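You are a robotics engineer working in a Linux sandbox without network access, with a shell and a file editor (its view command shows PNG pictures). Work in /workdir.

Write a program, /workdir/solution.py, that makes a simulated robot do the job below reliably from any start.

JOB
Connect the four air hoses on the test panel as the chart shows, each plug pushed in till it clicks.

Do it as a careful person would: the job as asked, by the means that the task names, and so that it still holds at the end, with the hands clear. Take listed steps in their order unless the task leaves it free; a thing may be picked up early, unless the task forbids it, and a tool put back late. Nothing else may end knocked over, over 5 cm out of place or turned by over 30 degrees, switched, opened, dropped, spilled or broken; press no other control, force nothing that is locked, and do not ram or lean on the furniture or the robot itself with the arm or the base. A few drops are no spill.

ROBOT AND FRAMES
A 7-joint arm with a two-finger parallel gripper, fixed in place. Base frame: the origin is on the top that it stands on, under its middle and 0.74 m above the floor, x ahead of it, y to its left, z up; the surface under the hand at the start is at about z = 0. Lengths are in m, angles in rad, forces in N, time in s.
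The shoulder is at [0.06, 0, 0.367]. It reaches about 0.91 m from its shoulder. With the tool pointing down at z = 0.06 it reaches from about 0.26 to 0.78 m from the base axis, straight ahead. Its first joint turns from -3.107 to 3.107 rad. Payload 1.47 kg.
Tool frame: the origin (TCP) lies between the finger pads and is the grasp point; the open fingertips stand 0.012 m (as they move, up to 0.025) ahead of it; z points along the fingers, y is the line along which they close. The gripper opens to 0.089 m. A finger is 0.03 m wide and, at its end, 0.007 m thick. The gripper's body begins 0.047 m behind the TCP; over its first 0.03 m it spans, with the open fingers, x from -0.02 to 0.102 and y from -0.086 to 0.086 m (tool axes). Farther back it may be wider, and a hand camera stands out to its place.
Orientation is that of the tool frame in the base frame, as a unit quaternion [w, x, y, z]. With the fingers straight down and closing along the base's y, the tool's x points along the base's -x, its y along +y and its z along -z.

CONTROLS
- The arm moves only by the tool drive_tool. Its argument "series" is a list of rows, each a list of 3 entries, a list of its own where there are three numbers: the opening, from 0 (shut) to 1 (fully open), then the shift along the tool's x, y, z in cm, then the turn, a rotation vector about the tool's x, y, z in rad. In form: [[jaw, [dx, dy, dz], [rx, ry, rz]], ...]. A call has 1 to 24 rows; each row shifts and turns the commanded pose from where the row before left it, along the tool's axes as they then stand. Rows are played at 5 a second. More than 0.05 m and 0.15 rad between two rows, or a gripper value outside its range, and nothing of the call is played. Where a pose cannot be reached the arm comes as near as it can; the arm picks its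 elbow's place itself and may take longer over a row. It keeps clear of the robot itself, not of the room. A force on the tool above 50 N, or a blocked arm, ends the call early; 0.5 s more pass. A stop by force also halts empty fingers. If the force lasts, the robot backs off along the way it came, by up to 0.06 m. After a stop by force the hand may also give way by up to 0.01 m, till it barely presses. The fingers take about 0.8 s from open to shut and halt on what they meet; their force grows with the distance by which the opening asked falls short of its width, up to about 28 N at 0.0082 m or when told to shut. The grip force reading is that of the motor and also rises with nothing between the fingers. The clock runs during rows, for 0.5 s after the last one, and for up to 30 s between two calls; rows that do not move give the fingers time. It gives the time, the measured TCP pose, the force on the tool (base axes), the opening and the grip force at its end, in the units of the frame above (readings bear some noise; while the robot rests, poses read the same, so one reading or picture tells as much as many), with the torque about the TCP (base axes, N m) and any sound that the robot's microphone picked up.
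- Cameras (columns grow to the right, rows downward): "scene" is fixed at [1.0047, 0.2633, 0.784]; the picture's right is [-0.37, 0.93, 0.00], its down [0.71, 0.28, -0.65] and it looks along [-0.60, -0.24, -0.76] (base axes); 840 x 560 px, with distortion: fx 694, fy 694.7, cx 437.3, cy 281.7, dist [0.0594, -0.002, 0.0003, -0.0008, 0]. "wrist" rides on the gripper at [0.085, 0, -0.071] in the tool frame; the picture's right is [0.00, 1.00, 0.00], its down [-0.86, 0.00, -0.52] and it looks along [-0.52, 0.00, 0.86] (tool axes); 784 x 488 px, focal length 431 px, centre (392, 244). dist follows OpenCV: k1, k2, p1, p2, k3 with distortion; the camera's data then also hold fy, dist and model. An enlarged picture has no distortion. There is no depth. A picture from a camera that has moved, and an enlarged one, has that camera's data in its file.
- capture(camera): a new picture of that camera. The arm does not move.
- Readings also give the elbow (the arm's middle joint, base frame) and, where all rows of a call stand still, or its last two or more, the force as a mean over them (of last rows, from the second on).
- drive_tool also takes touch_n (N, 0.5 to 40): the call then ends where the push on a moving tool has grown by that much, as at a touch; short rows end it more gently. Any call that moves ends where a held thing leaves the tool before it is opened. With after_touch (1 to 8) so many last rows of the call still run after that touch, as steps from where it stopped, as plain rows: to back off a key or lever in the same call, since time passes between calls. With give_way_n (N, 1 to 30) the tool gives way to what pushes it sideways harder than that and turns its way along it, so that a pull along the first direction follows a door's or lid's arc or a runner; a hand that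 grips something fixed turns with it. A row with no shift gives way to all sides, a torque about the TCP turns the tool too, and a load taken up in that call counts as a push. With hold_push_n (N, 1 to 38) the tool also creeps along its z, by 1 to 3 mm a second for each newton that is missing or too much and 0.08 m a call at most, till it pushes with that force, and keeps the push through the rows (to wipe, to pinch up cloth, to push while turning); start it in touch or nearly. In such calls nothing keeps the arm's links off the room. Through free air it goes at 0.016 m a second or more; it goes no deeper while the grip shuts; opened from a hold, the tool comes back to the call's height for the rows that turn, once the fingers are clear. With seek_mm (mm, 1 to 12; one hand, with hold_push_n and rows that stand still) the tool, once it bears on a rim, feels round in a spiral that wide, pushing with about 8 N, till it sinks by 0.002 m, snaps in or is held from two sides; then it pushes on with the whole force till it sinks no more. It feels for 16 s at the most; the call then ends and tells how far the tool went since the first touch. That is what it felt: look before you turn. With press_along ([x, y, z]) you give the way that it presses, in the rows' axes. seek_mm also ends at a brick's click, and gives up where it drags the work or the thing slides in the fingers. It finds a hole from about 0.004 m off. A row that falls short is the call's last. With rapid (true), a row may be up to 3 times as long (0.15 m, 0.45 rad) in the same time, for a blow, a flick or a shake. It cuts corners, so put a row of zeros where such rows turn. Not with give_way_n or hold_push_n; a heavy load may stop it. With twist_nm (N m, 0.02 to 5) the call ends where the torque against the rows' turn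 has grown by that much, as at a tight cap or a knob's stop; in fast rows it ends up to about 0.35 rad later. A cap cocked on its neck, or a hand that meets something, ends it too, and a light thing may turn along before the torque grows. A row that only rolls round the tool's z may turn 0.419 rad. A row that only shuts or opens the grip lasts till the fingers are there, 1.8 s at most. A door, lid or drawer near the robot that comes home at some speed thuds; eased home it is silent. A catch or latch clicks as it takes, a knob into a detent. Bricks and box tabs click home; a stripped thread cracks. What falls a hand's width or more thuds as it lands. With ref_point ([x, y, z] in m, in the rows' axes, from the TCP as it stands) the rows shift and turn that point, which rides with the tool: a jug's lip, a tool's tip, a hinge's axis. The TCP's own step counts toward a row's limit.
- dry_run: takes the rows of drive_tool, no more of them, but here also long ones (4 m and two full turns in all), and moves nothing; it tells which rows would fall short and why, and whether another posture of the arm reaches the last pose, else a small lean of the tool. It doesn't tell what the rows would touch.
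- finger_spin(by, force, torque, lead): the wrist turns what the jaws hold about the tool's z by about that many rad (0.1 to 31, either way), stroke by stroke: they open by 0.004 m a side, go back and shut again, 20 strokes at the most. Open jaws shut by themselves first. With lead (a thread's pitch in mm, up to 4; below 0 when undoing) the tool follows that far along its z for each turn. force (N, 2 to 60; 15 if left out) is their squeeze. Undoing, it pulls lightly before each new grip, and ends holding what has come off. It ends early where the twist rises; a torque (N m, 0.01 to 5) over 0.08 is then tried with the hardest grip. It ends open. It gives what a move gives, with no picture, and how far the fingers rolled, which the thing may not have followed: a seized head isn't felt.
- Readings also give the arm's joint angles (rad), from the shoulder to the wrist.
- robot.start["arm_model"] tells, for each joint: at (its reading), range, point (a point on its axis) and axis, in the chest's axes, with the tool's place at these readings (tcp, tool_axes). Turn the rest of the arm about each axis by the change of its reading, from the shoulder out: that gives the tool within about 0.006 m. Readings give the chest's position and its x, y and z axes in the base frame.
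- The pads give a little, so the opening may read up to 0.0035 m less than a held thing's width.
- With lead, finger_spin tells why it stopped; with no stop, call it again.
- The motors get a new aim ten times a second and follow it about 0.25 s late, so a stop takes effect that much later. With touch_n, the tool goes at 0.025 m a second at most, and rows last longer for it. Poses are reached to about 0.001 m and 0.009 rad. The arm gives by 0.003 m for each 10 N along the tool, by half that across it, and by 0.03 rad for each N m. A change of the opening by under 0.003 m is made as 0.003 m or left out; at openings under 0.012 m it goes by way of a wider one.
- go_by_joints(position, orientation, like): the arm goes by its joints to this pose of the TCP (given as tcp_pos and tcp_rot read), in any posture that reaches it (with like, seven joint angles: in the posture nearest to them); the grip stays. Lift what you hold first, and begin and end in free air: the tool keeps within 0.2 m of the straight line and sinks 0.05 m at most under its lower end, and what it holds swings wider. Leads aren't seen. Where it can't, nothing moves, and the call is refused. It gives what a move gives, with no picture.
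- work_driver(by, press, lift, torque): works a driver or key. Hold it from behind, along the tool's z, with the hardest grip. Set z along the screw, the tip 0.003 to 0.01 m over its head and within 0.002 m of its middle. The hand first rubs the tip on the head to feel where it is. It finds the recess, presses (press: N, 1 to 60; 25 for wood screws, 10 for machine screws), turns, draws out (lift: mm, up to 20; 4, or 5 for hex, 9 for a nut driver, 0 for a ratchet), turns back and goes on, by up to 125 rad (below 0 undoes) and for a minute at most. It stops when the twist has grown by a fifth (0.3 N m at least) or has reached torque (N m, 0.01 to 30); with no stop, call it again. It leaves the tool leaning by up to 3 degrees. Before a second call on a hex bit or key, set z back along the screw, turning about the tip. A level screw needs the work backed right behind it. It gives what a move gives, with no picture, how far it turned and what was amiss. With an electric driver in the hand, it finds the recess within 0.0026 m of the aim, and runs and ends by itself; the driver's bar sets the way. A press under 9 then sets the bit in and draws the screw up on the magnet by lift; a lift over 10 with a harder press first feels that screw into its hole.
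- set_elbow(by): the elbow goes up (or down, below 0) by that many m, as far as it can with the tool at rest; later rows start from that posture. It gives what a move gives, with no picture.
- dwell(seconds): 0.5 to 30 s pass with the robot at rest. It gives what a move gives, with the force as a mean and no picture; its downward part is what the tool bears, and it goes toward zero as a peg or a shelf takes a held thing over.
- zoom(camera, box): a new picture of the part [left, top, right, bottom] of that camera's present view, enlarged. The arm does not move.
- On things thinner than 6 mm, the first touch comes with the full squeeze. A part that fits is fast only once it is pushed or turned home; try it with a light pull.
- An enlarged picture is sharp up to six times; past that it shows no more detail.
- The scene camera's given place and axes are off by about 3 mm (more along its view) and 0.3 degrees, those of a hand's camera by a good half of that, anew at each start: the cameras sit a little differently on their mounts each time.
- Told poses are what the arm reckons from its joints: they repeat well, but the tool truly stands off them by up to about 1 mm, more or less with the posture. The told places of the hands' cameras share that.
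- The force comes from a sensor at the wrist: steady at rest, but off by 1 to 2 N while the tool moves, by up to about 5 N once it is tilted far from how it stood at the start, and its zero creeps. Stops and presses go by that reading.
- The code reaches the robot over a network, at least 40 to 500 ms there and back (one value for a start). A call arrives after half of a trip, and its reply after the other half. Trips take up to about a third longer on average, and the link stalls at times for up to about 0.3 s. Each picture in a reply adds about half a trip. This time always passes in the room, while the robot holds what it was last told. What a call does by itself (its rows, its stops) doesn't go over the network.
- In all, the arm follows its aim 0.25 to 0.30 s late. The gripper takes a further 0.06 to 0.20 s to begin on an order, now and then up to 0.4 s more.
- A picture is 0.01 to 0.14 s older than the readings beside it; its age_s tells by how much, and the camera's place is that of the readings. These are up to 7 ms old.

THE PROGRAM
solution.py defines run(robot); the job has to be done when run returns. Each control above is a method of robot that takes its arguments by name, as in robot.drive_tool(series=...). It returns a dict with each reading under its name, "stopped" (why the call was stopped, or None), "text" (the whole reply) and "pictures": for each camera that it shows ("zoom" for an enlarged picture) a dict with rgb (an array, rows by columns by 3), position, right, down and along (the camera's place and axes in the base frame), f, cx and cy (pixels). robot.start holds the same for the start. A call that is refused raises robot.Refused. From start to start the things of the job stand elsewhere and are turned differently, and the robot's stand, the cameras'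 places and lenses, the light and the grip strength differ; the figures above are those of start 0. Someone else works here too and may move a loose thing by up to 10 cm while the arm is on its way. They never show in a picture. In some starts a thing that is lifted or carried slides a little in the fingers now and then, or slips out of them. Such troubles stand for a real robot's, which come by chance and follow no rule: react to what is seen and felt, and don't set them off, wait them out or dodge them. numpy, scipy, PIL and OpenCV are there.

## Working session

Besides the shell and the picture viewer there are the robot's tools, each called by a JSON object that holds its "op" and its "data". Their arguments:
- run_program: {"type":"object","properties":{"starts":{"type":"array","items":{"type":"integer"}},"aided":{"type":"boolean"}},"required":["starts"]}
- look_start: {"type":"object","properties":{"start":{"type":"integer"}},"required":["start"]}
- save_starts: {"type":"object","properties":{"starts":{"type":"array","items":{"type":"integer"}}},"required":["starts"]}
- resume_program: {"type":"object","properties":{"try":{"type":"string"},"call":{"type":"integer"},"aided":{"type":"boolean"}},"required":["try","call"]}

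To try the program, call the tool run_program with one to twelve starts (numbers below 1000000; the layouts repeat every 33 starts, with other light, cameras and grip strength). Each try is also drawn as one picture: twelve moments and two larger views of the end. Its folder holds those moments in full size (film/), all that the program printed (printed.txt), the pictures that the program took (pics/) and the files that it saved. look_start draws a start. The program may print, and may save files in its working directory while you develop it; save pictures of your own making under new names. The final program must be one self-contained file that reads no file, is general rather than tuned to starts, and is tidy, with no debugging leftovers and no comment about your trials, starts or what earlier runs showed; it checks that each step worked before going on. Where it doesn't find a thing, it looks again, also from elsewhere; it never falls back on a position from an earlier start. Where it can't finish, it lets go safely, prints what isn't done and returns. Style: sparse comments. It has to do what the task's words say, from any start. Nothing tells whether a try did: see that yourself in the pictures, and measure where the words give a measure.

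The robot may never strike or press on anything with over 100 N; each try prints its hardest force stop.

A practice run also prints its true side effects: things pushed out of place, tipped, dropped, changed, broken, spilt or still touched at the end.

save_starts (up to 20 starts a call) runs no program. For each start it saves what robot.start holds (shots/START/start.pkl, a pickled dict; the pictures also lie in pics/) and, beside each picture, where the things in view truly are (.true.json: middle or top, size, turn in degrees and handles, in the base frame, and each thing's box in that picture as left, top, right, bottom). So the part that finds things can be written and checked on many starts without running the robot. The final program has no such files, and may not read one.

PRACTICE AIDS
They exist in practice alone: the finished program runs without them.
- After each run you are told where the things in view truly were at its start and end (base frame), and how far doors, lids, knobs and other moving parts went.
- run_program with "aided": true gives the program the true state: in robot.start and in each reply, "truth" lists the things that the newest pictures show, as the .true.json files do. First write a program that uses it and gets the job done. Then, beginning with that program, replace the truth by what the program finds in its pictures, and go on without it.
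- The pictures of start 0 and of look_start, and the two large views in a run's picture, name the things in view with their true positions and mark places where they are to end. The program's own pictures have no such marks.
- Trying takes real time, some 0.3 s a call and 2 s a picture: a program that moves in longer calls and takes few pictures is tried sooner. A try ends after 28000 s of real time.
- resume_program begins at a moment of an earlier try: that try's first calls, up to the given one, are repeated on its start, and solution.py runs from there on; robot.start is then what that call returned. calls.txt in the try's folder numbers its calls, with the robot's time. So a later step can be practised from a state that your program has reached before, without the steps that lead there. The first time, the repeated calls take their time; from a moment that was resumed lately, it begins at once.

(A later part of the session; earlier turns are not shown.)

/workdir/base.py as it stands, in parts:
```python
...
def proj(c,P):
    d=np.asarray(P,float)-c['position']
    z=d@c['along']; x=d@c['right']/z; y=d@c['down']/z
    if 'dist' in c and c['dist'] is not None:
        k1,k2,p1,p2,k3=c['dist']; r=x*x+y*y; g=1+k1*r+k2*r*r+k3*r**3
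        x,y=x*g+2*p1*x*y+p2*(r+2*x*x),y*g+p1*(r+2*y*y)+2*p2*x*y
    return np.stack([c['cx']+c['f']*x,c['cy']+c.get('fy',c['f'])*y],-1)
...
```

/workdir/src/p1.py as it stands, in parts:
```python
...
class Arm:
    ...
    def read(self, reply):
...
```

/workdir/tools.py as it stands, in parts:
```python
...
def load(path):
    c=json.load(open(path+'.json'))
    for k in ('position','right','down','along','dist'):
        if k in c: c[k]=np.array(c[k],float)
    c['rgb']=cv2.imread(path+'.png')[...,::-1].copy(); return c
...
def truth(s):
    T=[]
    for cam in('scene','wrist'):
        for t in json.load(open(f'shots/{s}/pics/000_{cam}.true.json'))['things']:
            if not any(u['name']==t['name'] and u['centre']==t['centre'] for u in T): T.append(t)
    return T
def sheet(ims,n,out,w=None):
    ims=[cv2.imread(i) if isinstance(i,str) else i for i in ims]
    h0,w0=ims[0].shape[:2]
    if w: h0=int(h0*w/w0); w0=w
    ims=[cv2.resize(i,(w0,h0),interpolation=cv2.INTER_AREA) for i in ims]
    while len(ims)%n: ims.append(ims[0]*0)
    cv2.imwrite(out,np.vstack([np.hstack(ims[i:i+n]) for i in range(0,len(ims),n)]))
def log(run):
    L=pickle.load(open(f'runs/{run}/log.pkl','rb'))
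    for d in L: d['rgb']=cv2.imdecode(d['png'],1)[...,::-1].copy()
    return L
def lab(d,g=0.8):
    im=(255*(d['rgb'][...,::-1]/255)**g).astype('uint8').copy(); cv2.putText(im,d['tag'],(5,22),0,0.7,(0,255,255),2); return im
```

{"op": "resume_program", "data": {"try": "runs/007_start1", "call": 30, "aided": true}}

```text
start 1: the program ran to its end; ended at 101 s after 63 calls; force stops 0; side effects: air red plug0 is still touched; picture: runs/009_start1/film.png
truly, at the start (base frame, m): blue air hose middle [0.409, 0.227, 0.012]; blue hose plug middle [0.636, 0.225, 0.016], turned -90.0 degrees; blue hose plug middle [0.181, 0.229, 0.016], turned -90.0 degrees; red air hose middle [0.408, 0.145, 0.012]; red hose plug middle [0.636, 0.143, 0.016], turned -90.0 degrees; red hose plug middle [0.18, 0.147, 0.016], turned -90.0 degrees; yellow air hose middle [0.409, 0.268, 0.012]; yellow hose plug middle [0.637, 0.266, 0.016], turned -90.0 degrees; yellow hose plug middle [0.181, 0.27, 0.016], turned -90.0 degrees; green air hose middle [0.408, 0.186, 0.012]; green hose plug middle [0.636, 0.184, 0.016], turned -90.0 degrees; green hose plug middle [0.18, 0.188, 0.016], turned -90.0 degrees; air test panel middle [0.53, 0.011, 0.021], turned 179.0 degrees; hose board middle [0.408, 0.212, 0.005], turned 180.0 degrees; hose chart middle [0.48, -0.211, 0.133], turned 179.0 degrees
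truly, at the end (base frame, m): blue air hose middle [0.409, 0.227, 0.012]; blue hose plug middle [0.636, 0.225, 0.016], turned -90.0 degrees; blue hose plug middle [0.181, 0.229, 0.016], turned -90.0 degrees; red air hose middle [0.516, 0.054, 0.074]; red hose plug middle [0.669, 0.034, 0.093], turned -68.0 degrees; red hose plug middle [0.322, 0.131, 0.016], turned 70.0 degrees; yellow air hose middle [0.409, 0.268, 0.012]; yellow hose plug middle [0.637, 0.266, 0.016], turned -90.0 degrees; yellow hose plug middle [0.181, 0.27, 0.016], turned -90.0 degrees; green air hose middle [0.408, 0.186, 0.012]; green hose plug middle [0.636, 0.184, 0.016], turned -90.0 degrees; green hose plug middle [0.18, 0.188, 0.016], turned -90.0 degrees; air test panel middle [0.53, 0.011, 0.021], turned 179.0 degrees; hose chart middle [0.48, -0.211, 0.133], turned 179.0 degrees; hose board middle [0.408, 0.212, 0.005], turned 180.0 degrees
F 0.4 0.2 -0.2 rot [-0.   0.3 -0.2]  
  touch pos 0.6 -1.0 0.8 F 0.2 -0.2 0.9 rot [-0.1  0.3 -0. ]  (69.2, 'stopped in row 1: the force on the tool ')
  step pos 0.8 -0.7 1.5 F 0.9 -1.9 2.8 rot [-0.5  0.1 -0.1]  
  step pos 0.6 -0.9 2.0 F 0.5 -0.8 4.2 rot [-0.4  0.2 -0.1]  
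  step pos 0.5 -0.8 2.9 F -2.0 -0.5 6.5 rot [-0.4  0.2 -0.1]  
  step pos 0.4 -0.8 3.1 F -1.6 0.1 8.7 rot [-0.5  0.1 -0.1]  
  step pos 0.6 -0.8 4.4 F -2.1 -0.0 9.9 rot [-0.5  0.1 -0.1]  
  step pos 0.4 -0.8 4.6 F -1.0 -0.4 11.1 rot [-0.5 -0.1 -0.2]  
  step pos 0.5 -0.5 5.2 F -2.5 -0.4 13.9 rot [-0.7 -0.1 -0.2]  
  step pos 0.3 -0.5 5.4 F -1.5 0.1 15.2 rot [-0.6 -0.3 -0.1]  
  step pos 0.4 -0.4 6.1 F -2.7 0.1 18.0 rot [-0.7 -0.2 -0.1]  
  step pos 0.2 -0.4 9.7 F 1.5 0.0 13.7 rot [-0.6 -0.5 -0.1] snap 
  pull pos 0.2 -0.4 9.7 F 3.2 -0.2 10.9 rot [-0.5 -0.5  0.1] snap 
  pull pos 0.1 -0.7 9.5 F 2.5 0.3 6.6 rot [-0.3 -0.7  0.3] snap 
  pull pos 0.1 -0.7 9.5 F 4.6 0.1 4.6 rot [-0.1 -0.7  0.3] snap 
  pull pos 0.1 -0.8 9.4 F 4.7 0.4 1.9 rot [ 0.1 -0.5  0.4] snap 
  pull pos 0.3 -0.8 9.4 F 4.0 -0.2 -0.5 rot [ 0.1 -0.2  0.3] snap 
  pull pos 0.4 -0.9 9.3 F 3.5 0.4 -3.3 rot [ 0.3 -0.1  0.3] snap 
  pull pos 0.4 -1.0 9.5 F 3.2 0.9 -6.4 rot [0.4 0.  0.3] snap 
  pull pos 0.3 -1.1 9.3 F 4.5 0.1 -9.6 rot [0.6 0.  0.3] snap 
  pull pos 0.7 -1.2 3.9 F -5.2 1.8 -3.0 rot [ 0.4  0.3 -0. ] snap 
  pull pos 1.7 -1.3 -1.0 F 0.5 -0.1 0.1 rot [ 0.2 -0.  -0. ] snappop 
  pull pos 1.6 -1.2 -3.4 F 0.4 0.1 0.0 rot [ 0.2 -0.  -0. ] snappop 
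  pull pos 1.6 -1.3 -5.5 F 0.3 0.0 -0.4 rot [ 0.2 -0.  -0. ] snappop 
  pull pos 1.5 -1.3 -7.4 F 0.3 -0.1 -0.2 rot [ 0.2 -0.  -0. ] snappop 
  pull pos 1.5 -1.3 -9.1 F 0.4 0.0 -0.1 rot [ 0.1 -0.1  0.2] snappop 
  pull pos 1.4 -1.2 -11.1 F 0.5 0.1 0.0 rot [ 0.1 -0.1  0.2] snappop 
  pull pos 1.2 -1.1 -12.8 F 0.5 0.2 -0.2 rot [ 0.1 -0.1  0.2] snappop 
  pull pos 1.5 -1.1 -14.8 F 0.2 0.4 0.0 rot [ 0.1 -0.1  0.2] snappop 
  pull pos 1.4 -1.3 -17.1 F 0.4 0.1 -0.2 rot [ 0.1 -0.1  0.2] snappop 
  pull pos 1.7 -1.5 -18.9 F 0.3 0.1 -0.1 rot [ 0.1 -0.1  0.2] snappop 
  pull pos 1.4 -1.4 -20.8 F 0.5 0.4 -0.2 rot [ 0.1 -0.1  0.2] snappop 
  pull pos 1.4 -1.6 -22.8 F 0.4 0.2 -0.3 rot [ 0.1 -0.1  0.2] snappop 
  pull pos 1.4 -1.4 -24.8 F 0.2 0.3 -0.3 rot [ 0.1 -0.1  0.2] snappop 
  pull pos 1.3 -1.2 -26.6 F 0.2 0.2 -0.1 rot [ 0.1 -0.1  0.2] snappop 
  pull pos 1.3 -1.5 -29.1 F 0.3 0.1 -0.3 rot [ 0.1 -0.1  0.2] snappop 
  pull pos 1.1 -1.4 -31.1 F 0.3 0.3 -0.2 rot [ 0.1 -0.1  0.2] snappop
```

```bash
cd /workdir; head -22 $(ls -d runs/* | tail -1)/printed.txt
```

```text
[0.668, 0.035, 0.07] [0.6681 0.0564 0.0894]
--- (0, 0) pos -0.1 0.4 -3.7 F 0.5 0.1 -0.1 rot [ 0.1  0.1 -0. ]  
  touch pos 0.2 -0.5 0.1 F 0.5 0.0 0.1 rot [ 0.   0.2 -0.1]  (38.8, 'stopped in row 1: the force on the tool ')
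  hold pos 0.2 -0.0 2.9 F -0.3 0.2 8.8 rot [-0.5  0.1 -0.2]  (41.5, '')
  out pos -1.7 -0.5 -6.4 F 0.4 0.1 -0.2 rot [-0.4  0.6 -0.2]  
--- (1.5, 0) pos 1.7 -0.1 -2.5 F 0.6 0.1 0.0 rot [-0.1 -0.1 -0. ]  
  touch pos 0.7 -0.3 0.2 F -2.8 -0.3 3.6 rot [-0.3  0.1 -0.3]  (46.4, 'stopped in row 1: the force on the tool ')
  hold pos 0.4 -0.0 2.9 F -1.1 -0.4 9.2 rot [-0.5 -0.4 -0.3]  (49.0, '')
  out pos -1.0 -0.0 -7.2 F 0.6 -0.1 -0.4 rot [ 0.1 -0.  -0.3]  
--- (0, -1.5) pos -0.3 -1.8 -2.7 F 0.4 0.0 0.1 rot [-0.  -0.1  0.3]  
  touch pos 0.2 -0.9 0.1 F 0.6 0.1 0.3 rot [ 0.1 -0.   0.2]  (53.9, 'stopped in row 1: the force on the tool ')
  hold pos 0.1 -0.5 3.1 F -0.8 0.4 9.0 rot [-0.9 -0.1  0.1]  (56.6, '')
  out pos -1.9 -1.6 -6.2 F 0.7 0.0 -0.5 rot [-0.4  0.3  0.2]  
--- (2.5, 0) pos 2.2 -0.5 -3.4 F 0.6 0.0 0.0 rot [0.1 0.3 0.1]  
  touch pos 1.0 -1.1 1.0 F -2.8 -0.7 2.9 rot [-0.1  0.4 -0.1]  (61.7, 'stopped in row 1: the force on the tool ')
  hold pos 0.4 -0.6 3.2 F -0.7 -0.6 8.0 rot [-0.6 -0.1 -0.1]  (64.4, '')
  out pos -1.6 -1.3 -7.5 F 0.4 0.0 -0.4 rot [-0.1  0.2 -0.1]  
start pos 0.1 -0.7 -3.3 F 0.4 0.2 -0.2 rot [-0.   0.3 -0.2]  
  touch pos 0.6 -1.0 0.8 F 0.2 -0.2 0.9 rot [-0.1  0.3 -0. ]  (69.2, 'stopped in row 1: the force on the tool ')
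  step pos 0.8 -0.7 1.5 F 0.9 -1.9 2.8 rot [-0.5  0.1 -0.1]  
  step pos 0.6 -0.9 2.0 F 0.5 -0.8 4.2 rot [-0.4  0.2 -0.1]  
  step pos 0.5 -0.8 2.9 F -2.0 -0.5 6.5 rot [-0.4  0.2 -0.1]  
```

```bash
cd /workdir; python3 -c "
from tools import *
ims=[]
for r in ('007_start1','007_start4','007_start6'):
    L=log(r)
    H=[d for d in L if d['tag'].startswith('above') and d['cam']=='zoom']
    print(H[0]['rgb'].shape,H[0]['f'])
    ims+=[lab(d,0.7) for d in H[:8:2]]+[lab(d,0.7) for d in H[5:6]]+[lab(d,0.7) for d in L if d['tag'].startswith('held0')][2:3]
sheet(ims,6,'tmp/a.png',300)"
```

```text
(488, 784, 3) 1052.5
(488, 784, 3) 1052.5
(488, 784, 3) 1052.5
```

View /workdir/tmp/a.png

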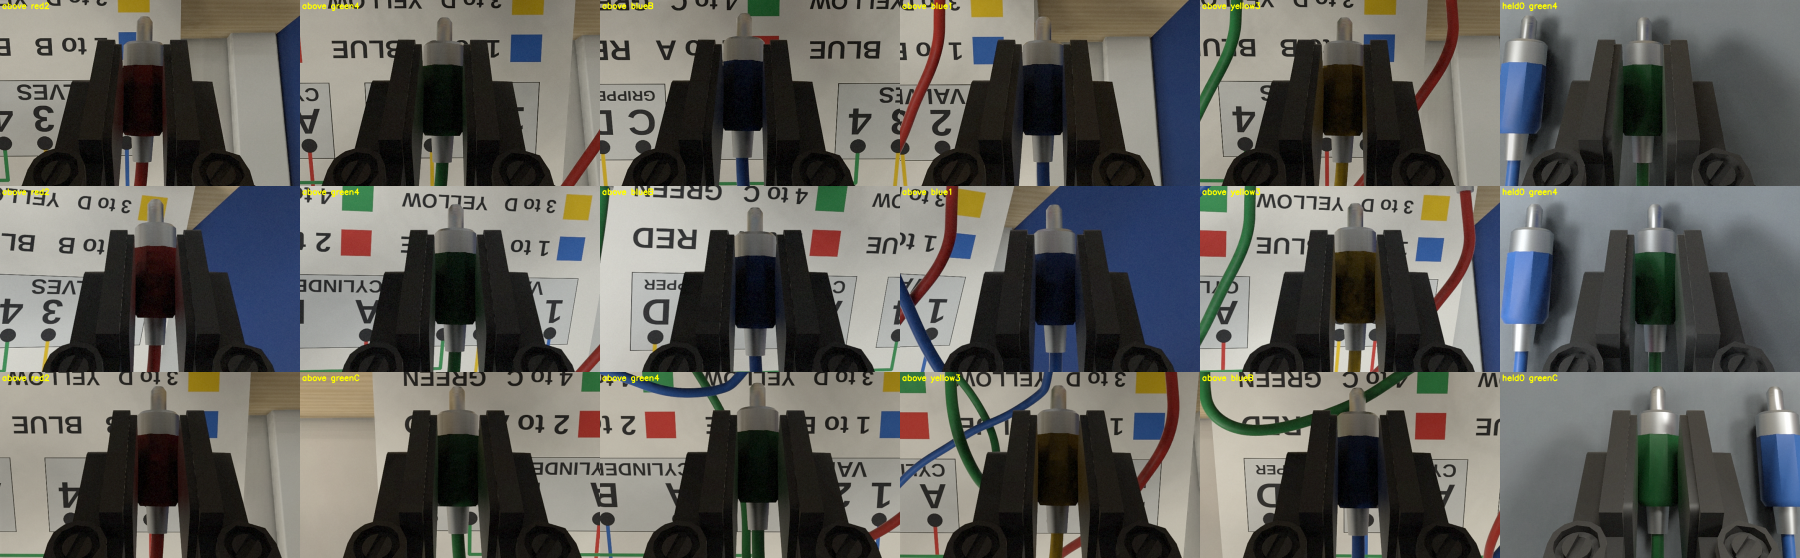

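```bash
cd /workdir; cat > t_col.py <<'EOF'
from tools import *
exec(open('base.py').read())
import collections
S=collections.defaultdict(list)
def samp(c,P):
    u,v=proj(c,P); H,W=c['rgb'].shape[:2]
    if 3<u<W-3 and 3<v<H-3:
        p=c['rgb'][int(v)-1:int(v)+2,int(u)-1:int(u)+2].reshape(-1,3).mean(0); return p
for s in range(33):
    d=pickle.load(open(f'shots/{s}/start.pkl','rb')); T=truth(s)
    for cam in('scene','wrist'):
        c=d['pictures'][cam]; TT=json.load(open(f'shots/{s}/pics/000_{cam}.true.json'))['things']
        pl=[t for t in T if 'plug' in t['name']]; mid=np.mean([t['centre'] for t in pl],0)
        for t in TT:
            if 'plug' in t['name']:
                P=np.array(t['centre']); P[0]-=.009*np.sign(P[0]-mid[0]); p=samp(c,P)
                if p is not None: S[t['name'][:-10]].append(p)
        for n,P in(('board',[mid[0]+.1,mid[1],.009]),('wood',[mid[0]+.1,mid[1]-.1,0])):
            p=samp(c,P)
            if p is not None: S[n].append(p)
im=np.full((700,700,3),255,np.uint8)
C=dict(red=(0,0,255),green=(0,160,0),blue=(255,0,0),yellow=(0,200,220),board=(90,90,90),wood=(40,90,140))
for n,v in S.items():
    v=np.log(np.array(v)+6.); a=v[:,0]-v[:,1]; b=v[:,2]-v[:,1]
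    print(n,len(v),'rg',np.percentile(a,[10,50,90]),'bg',np.percentile(b,[10,50,90]),np.median(np.exp(v),0))
    for x,y in zip(a,b): cv2.circle(im,(int(350+x*170),int(350-y*170)),3,C[n],-1)
cv2.imwrite('tmp/a.png',im)
L=log('007_start4'); L2=log('007_start1')
sheet([lab(d,1) for d in L if d['tag'] in('panel','chart')][1:]+[lab(d,1) for d in L2 if d['tag']=='chart']+[lab(d,1) for d in L if d['tag']=='look redA' and d['cam']=='zoom'],2,'tmp/b.png',700)
EOF
python3 t_col.py
```

```text
blue 106 rg [-0.6716 -0.4966 -0.2563] bg [0.3998 0.5975 0.7009] [ 38.3333  64.3889 118.9444]
red 107 rg [0.3051 1.1851 1.3875] bg [-0.1809 -0.113   0.0088] [127.      40.2222  36.1111]
yellow 104 rg [0.1173 0.2279 0.2652] bg [-1.8048 -1.3813 -0.5764] [167.8333 133.1667  33.0556]
green 107 rg [-1.0286 -0.8251 -0.4566] bg [-0.6716 -0.5626 -0.2299] [39.6667 89.6667 52.1111]
board 64 rg [-0.1024 -0.0594 -0.019 ] bg [-0.0101  0.036   0.0955] [82.4444 87.1111 91.5   ]
wood 66 rg [0.038  0.1622 0.2003] bg [-0.3804 -0.3159 -0.1419] [116.7222  98.6111  73.0556]
```

View /workdir/tmp/b.png

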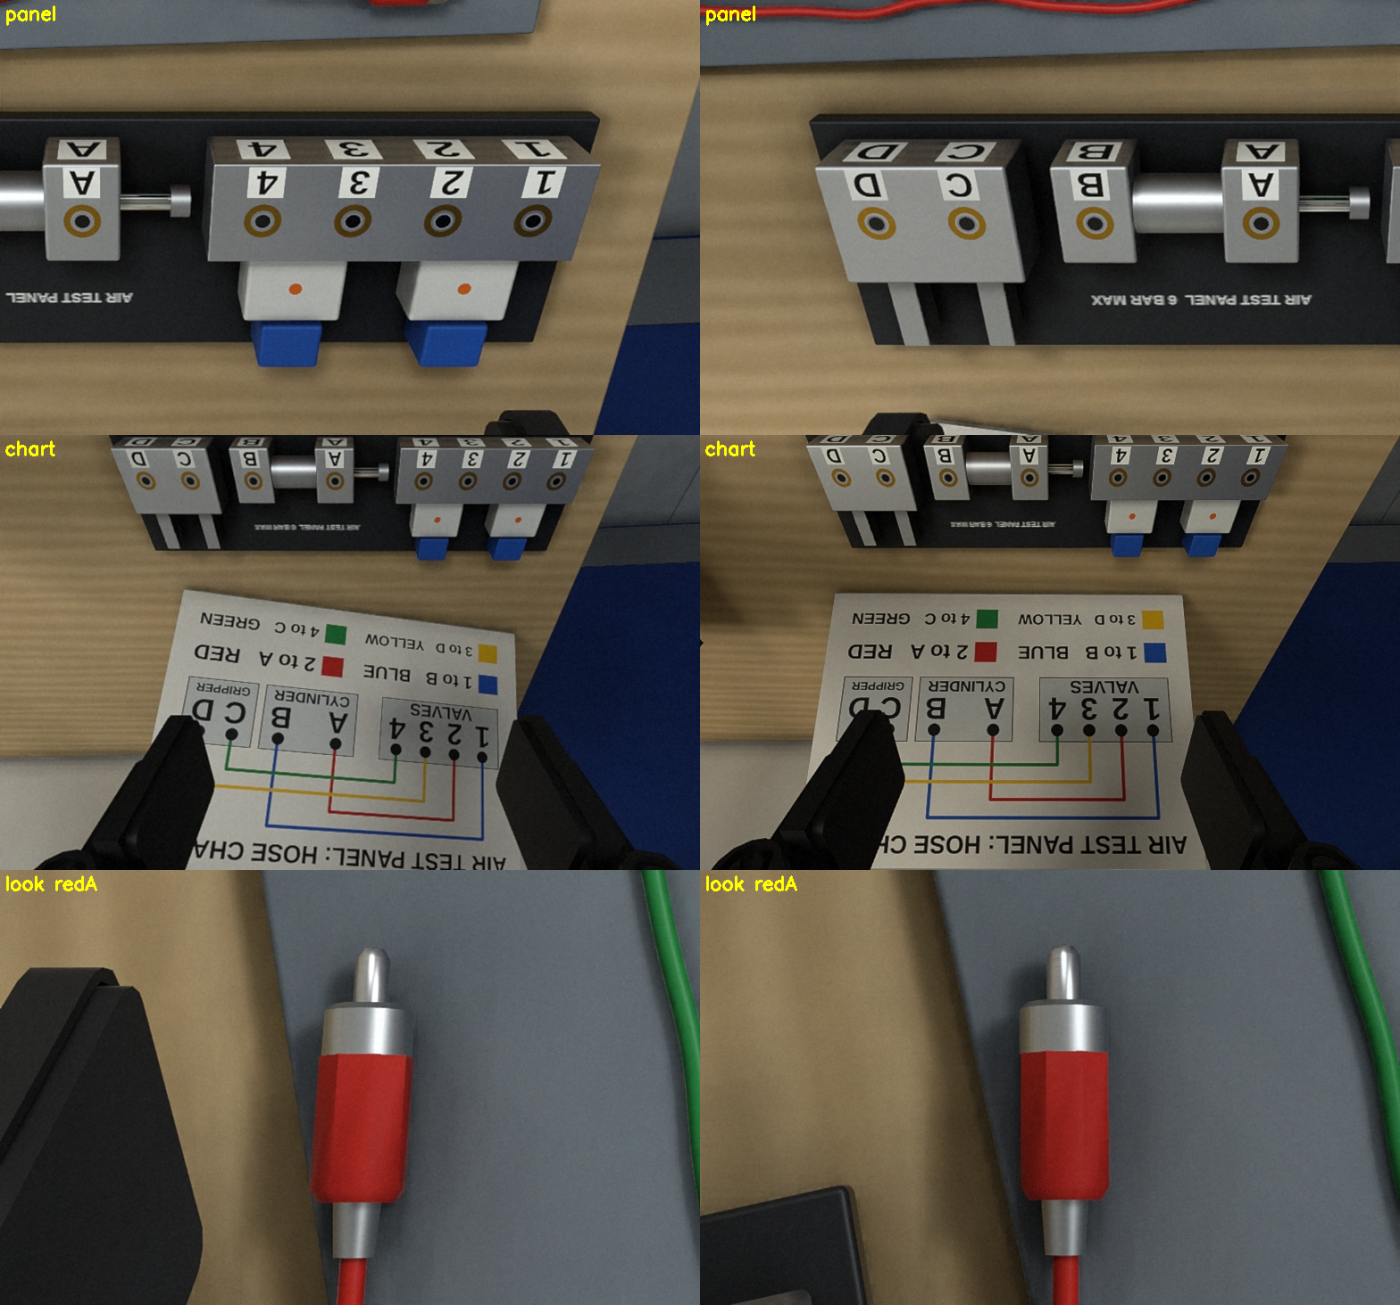

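```bash
cd /workdir && ls -la . src runs tmp | head -120 && cat src/p1.py
```

```text
.:
total 80
drwxr-xr-x  8 agent agent  4096 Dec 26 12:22 .
drwxr-xr-x 22 root  root   4096 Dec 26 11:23 ..
-rw-r--r--  1 agent agent  2546 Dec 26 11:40 base.py
-rw-r--r--  1 agent agent  1220 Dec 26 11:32 exp1.py
-rw-r--r--  1 agent agent  1791 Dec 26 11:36 exp2.py
-rw-r--r--  1 agent agent  2753 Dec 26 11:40 exp3.py
-rw-r--r--  1 agent agent  2383 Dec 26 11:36 kin.py
-rw-r--r--  1 agent agent   785 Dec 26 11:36 model0.py
drwxr-xr-x  2 agent agent  4096 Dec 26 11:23 pics
drwxr-xr-x 13 agent agent  4096 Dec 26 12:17 runs
drwxr-xr-x 35 agent agent  4096 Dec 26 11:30 shots
-rw-r--r--  1 agent agent 11167 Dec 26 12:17 solution.py
drwxr-xr-x  2 agent agent  4096 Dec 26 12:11 src
drwxr-xr-x  3 agent agent  4096 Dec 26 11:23 start0
-rw-r--r--  1 agent agent  1627 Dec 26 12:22 t_col.py
-rw-r--r--  1 agent agent  1498 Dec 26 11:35 t_kin.py
drwxr-xr-x  2 agent agent  4096 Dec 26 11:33 tmp
-rw-r--r--  1 agent agent  1410 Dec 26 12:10 tools.py

runs:
total 52
drwxr-xr-x 13 agent agent 4096 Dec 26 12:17 .
drwxr-xr-x  8 agent agent 4096 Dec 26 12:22 ..
drwxr-xr-x  4 agent agent 4096 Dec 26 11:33 003_start0
drwxr-xr-x  4 agent agent 4096 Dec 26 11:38 004_start0
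drwxr-xr-x  4 agent agent 4096 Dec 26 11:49 005_start0
drwxr-xr-x  4 agent agent 4096 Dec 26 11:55 006_start1
drwxr-xr-x  4 agent agent 4096 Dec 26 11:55 006_start4
drwxr-xr-x  4 agent agent 4096 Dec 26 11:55 006_start6
drwxr-xr-x  4 agent agent 4096 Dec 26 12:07 007_start1
drwxr-xr-x  4 agent agent 4096 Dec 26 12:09 007_start4
drwxr-xr-x  4 agent agent 4096 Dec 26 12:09 007_start6
drwxr-xr-x  4 agent agent 4096 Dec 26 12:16 008_start1
drwxr-xr-x  4 agent agent 4096 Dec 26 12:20 009_start1

src:
total 32
drwxr-xr-x 2 agent agent 4096 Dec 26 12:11 .
drwxr-xr-x 8 agent agent 4096 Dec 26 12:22 ..
-rw-r--r-- 1 agent agent 6815 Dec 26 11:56 aided.py
-rw-r--r-- 1 agent agent 1759 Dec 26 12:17 exp_ins.py
-rw-r--r-- 1 agent agent 8623 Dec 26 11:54 p1.py

tmp:
total 12432
drwxr-xr-x 2 agent agent    4096 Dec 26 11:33 .
drwxr-xr-x 8 agent agent    4096 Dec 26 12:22 ..
-rw-r--r-- 1 agent agent   11667 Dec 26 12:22 a.png
-rw-r--r-- 1 agent agent 2354130 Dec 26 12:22 b.png
-rw-r--r-- 1 agent agent 3815113 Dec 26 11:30 m0.png
-rw-r--r-- 1 agent agent 3683910 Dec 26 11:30 m1.png
-rw-r--r-- 1 agent agent 2850561 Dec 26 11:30 m2.png
"""Connects the four air hoses on the test panel as the chart shows."""
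import cv2
import numpy as np
from scipy.optimize import least_squares
from scipy.spatial.transform import Rotation

UP = np.array([0.0, 0.0, 1.0])

# Panel: ports along its row (from port 1 towards D) and the height of their faces.
PORTS = dict(zip("1234ABCD", (-0.175, -0.137, -0.099, -0.061, 0.015, 0.084, 0.137, 0.175)))
PORT_Z = 0.042

# Plug, measured along its axis from the back of the coloured grip.
GRIP_LEN, COLLAR_END, TIP = 0.024, 0.032, 0.040
PLUG_R = 0.007

# Hand: the fingers lean by LEAN against the plug's axis, so that a plug taken lying flat
# can be stood upright. HOLD is the point of the tool that meets the axis at HOLD_AT.
LEAN = np.radians(42)
HOLD = np.array([-0.0113, 0.0, 0.0200])
HOLD_AT = 0.007
CAMERA = np.array([0.085, 0.0, -0.071])
FULL_GAP = 0.089
HAND_POINTS = np.array(
    [[x, y, 0.024] for x in (-0.015, 0.015) for y in (-0.05, 0.05)]
    + [[0.105, 0, -0.06], [0.09, 0, -0.11], [0, 0.09, -0.05], [0, -0.09, -0.05]]
    + [[x, y, z] for x in (-0.04, 0.04) for y in (-0.05, 0.05) for z in (-0.08, -0.16)])


class Trouble(Exception):
    """A step did not work."""


def unit(v):
    v = np.asarray(v, float)
    return v / np.linalg.norm(v)


def heading(angle):
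    return np.array([np.cos(angle), np.sin(angle), 0.0])


def turn(rotvec):
    return Rotation.from_rotvec(rotvec).as_matrix()


def rotvec(matrix):
    return Rotation.from_matrix(matrix).as_rotvec()


def frame(z, x):
    z = unit(z)
    x = unit(np.asarray(x, float) - z * (np.asarray(x, float) @ z))
    return np.column_stack([x, np.cross(z, x), z])


def hand_frame(nose, side, lean=LEAN):
    """Tool axes for a plug that points along nose, with the hand on the given side of it."""
    side = unit(side - nose * (side @ nose))
    return frame(np.cos(lean) * nose - np.sin(lean) * side, nose)


class Kinematics:
    """Forward and inverse kinematics for many joint vectors at once."""

    def __init__(self, model, chest):
        self.at = np.array(model["at"])
        self.low, self.high = np.array(model["range"]).T
        self.points = np.array(model["point"]) + chest
        self.axes = np.array([unit(a) for a in model["axis"]])
        self.tcp = np.array(model["tcp"]) + chest
        self.tool = Rotation.from_matrix(np.array(model["tool_axes"]).T).as_matrix()
        self.cross = [np.cross(np.eye(3), a) for a in self.axes]

    def forward(self, q):
        n = len(q)
        rot, shift = np.tile(np.eye(3), (n, 1, 1)), np.zeros((n, 3))
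        points, axes = np.empty((n, 7, 3)), np.empty((n, 7, 3))
        angle = (q - self.at)[:, :, None, None]
        sin, vers = np.sin(angle), 1 - np.cos(angle)
        for i, k in enumerate(self.cross):
            points[:, i] = rot @ self.points[i] + shift
            axes[:, i] = rot @ self.axes[i]
            rot = rot @ (np.eye(3) + sin[:, i] * k + vers[:, i] * (k @ k))
            shift = points[:, i] - rot @ self.points[i]
        return rot @ self.tcp + shift, rot @ self.tool, points, axes

    def room(self, q):
        return np.minimum(q - self.low, self.high - q)

    def solve(self, pos, rot, q, steps, pull=0.1, margin=0.1):
        """Damped least squares; the spare freedom keeps the elbow up and joints off their ends."""
        for step in range(steps):
            p, r, points, axes = self.forward(q)
            miss = np.hstack([pos - p, 0.3 * rotvec(rot @ r.transpose(0, 2, 1))])
            jac_t = np.concatenate([np.cross(axes, p[:, None] - points), 0.3 * axes], 2)
            jac = jac_t.transpose(0, 2, 1)
            room = self.room(q) - margin
            weighted = np.clip(room / 0.2, 0.05, 1)[:, :, None] * jac_t
            inverse = weighted @ np.linalg.inv(jac @ weighted + 2e-5 * np.eye(6))
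            dq = (inverse @ miss[:, :, None])[:, :, 0]
            if step < steps - 6:
                wish = 0.5 * np.sign(self.low + self.high - 2 * q) * np.clip(0.45 - room, 0, 1)
                wish[:, 2] -= pull * q[:, 2]
                dq += wish - (inverse @ (jac @ wish[:, :, None]))[:, :, 0]
            dq *= np.minimum(1, 0.4 / (1e-9 + np.abs(dq).max(1, keepdims=True)))
            q = np.clip(q + dq, self.low + margin, self.high - margin)
        return q, np.linalg.norm(miss, axis=1)

    def strain(self, q):
        return (q[:, 2] ** 2 + 8 * (np.clip(0.5 - self.room(q), 0, 1) ** 2).sum(1)
                + 0.1 * q[:, 4] ** 2 + 5 * np.clip(0.75 - q[:, 3], 0, 1) ** 2)

    def postures(self, pos, rot):
        """Joint vectors that reach the pose, the easiest first."""
        bearing = np.arctan2(pos[1], pos[0])
        wrists = ((0, 1), (-1.3, 0.8), (1.3, 0.8), (0, -0.6), (1.3, -0.6), (-1.3, -0.6))
        seeds = np.array([[bearing - 0.6 * swing, 0.7, swing, 1.7, q5, q6, q7]
                          for swing in (-0.4, 0.4) for q5, q6 in wrists for q7 in (-2.3, 0, 2.3)])
        q, miss = self.solve(pos, rot, seeds, 45)
        q = q[(miss < 5e-4) & (np.abs(q[:, 2]) < 1.3) & (np.abs(q[:, 0]) < 1.8)]
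        return q[np.argsort(self.strain(q))]

    def follow(self, q, start, end, steps=12):
        """Carries postures along the straight way between two poses; gives the worst strain too."""
        spin = rotvec(start[1].T @ end[1])
        worst = np.zeros(len(q))
        for t in np.linspace(0, 1, steps + 1)[1:]:
            new, miss = self.solve(start[0] + t * (end[0] - start[0]), start[1] @ turn(t * spin), q, 9, 0.05)
            jump = np.abs(new - q).max(1)
            worst = np.maximum(worst, self.strain(new) + 1e3 * (miss > 2e-3) + 3 * np.clip(jump - 0.5, 0, 9))
            q = new
        return q, worst

    def outline(self, q):
        """Points on the hand and under the forearm."""
        p, r, joints, _ = self.forward(q)
        hand = p[:, None] + HAND_POINTS @ r.transpose(0, 2, 1)
        arm = np.stack([joints[:, 3], (joints[:, 3] + joints[:, 4]) / 2, joints[:, 4], joints[:, 6]], 1)
        return np.concatenate([hand, arm - 0.06 * UP], 1)


class Arm:
    """Moves the robot and keeps track of its commanded and measured pose."""

    def __init__(self, robot):
        self.robot = robot
        self.kin = Kinematics(robot.start["arm_model"], np.array(robot.start["chest position"]))
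        self.jaw = float(np.clip(robot.start["finger_gap"] / FULL_GAP, 0, 1))
        self.heard = ""
        self.read(robot.start)
        self.aim = (self.pos, self.rot)

    def read(self, reply):
        w, x, y, z = reply["tcp_rot"]
        self.pos, self.rot = np.array(reply["tcp_pos"]), Rotation.from_quat([x, y, z, w]).as_matrix()
        self.joints = np.array(reply["joint angles"])
        self.force, self.gap = np.array(reply["force"]), reply["finger_gap"]
        self.heard += str(reply.get("heard", ""))
        if reply["stopped"]:
            self.aim = (self.pos, self.rot)
        return reply

    def line(self, pos, rot=None, step=0.035, **options):
        """Goes straight to a pose; tells whether it got there."""
        pos0, rot0 = self.aim
        rot = rot0 if rot is None else rot
        shift, spin = pos - pos0, rotvec(rot0.T @ rot)
        n = int(max(1, np.ceil(np.linalg.norm(shift) / step), np.ceil(np.linalg.norm(spin) / 0.11)))
        rows = [[self.jaw, (100 * shift / n @ rot0 @ turn(spin * i / n)).tolist(), (spin / n).tolist()]
                for i in range(n)]
        self.aim = (pos, rot)
        for i in range(0, n, 24):
            if self.read(self.robot.drive_tool(series=rows[i:i + 24], **options))["stopped"]:
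                return False
        if np.linalg.norm(self.pos - pos) > 0.006 or np.linalg.norm(rotvec(self.rot.T @ rot)) > 0.05:
            self.aim = (self.pos, self.rot)
            return False
        return True

    def shift(self, by, **options):
        return self.line(self.aim[0] + by, **options)

    def open_to(self, gap):
        self.jaw = float(np.clip(gap / FULL_GAP, 0, 1))
        self.read(self.robot.drive_tool(series=[[self.jaw, [0, 0, 0], [0, 0, 0]]]))

    def by_joints(self, pos, rot, joints):
        x, y, z, w = Rotation.from_matrix(rot).as_quat().tolist()
        try:
            reply = self.robot.go_by_joints(position=pos.tolist(), orientation=[w, x, y, z], like=joints.tolist())
        except self.robot.Refused:
            return False
        self.aim = (pos, rot)
        return not self.read(reply)["stopped"]

    def picture(self, camera="wrist"):
        return self.robot.capture(camera=camera)["pictures"][camera]

    def enlarge(self, box, camera="wrist"):
        return self.robot.zoom(camera=camera, box=[int(round(b)) for b in box])["pictures"]["zoom"]
```

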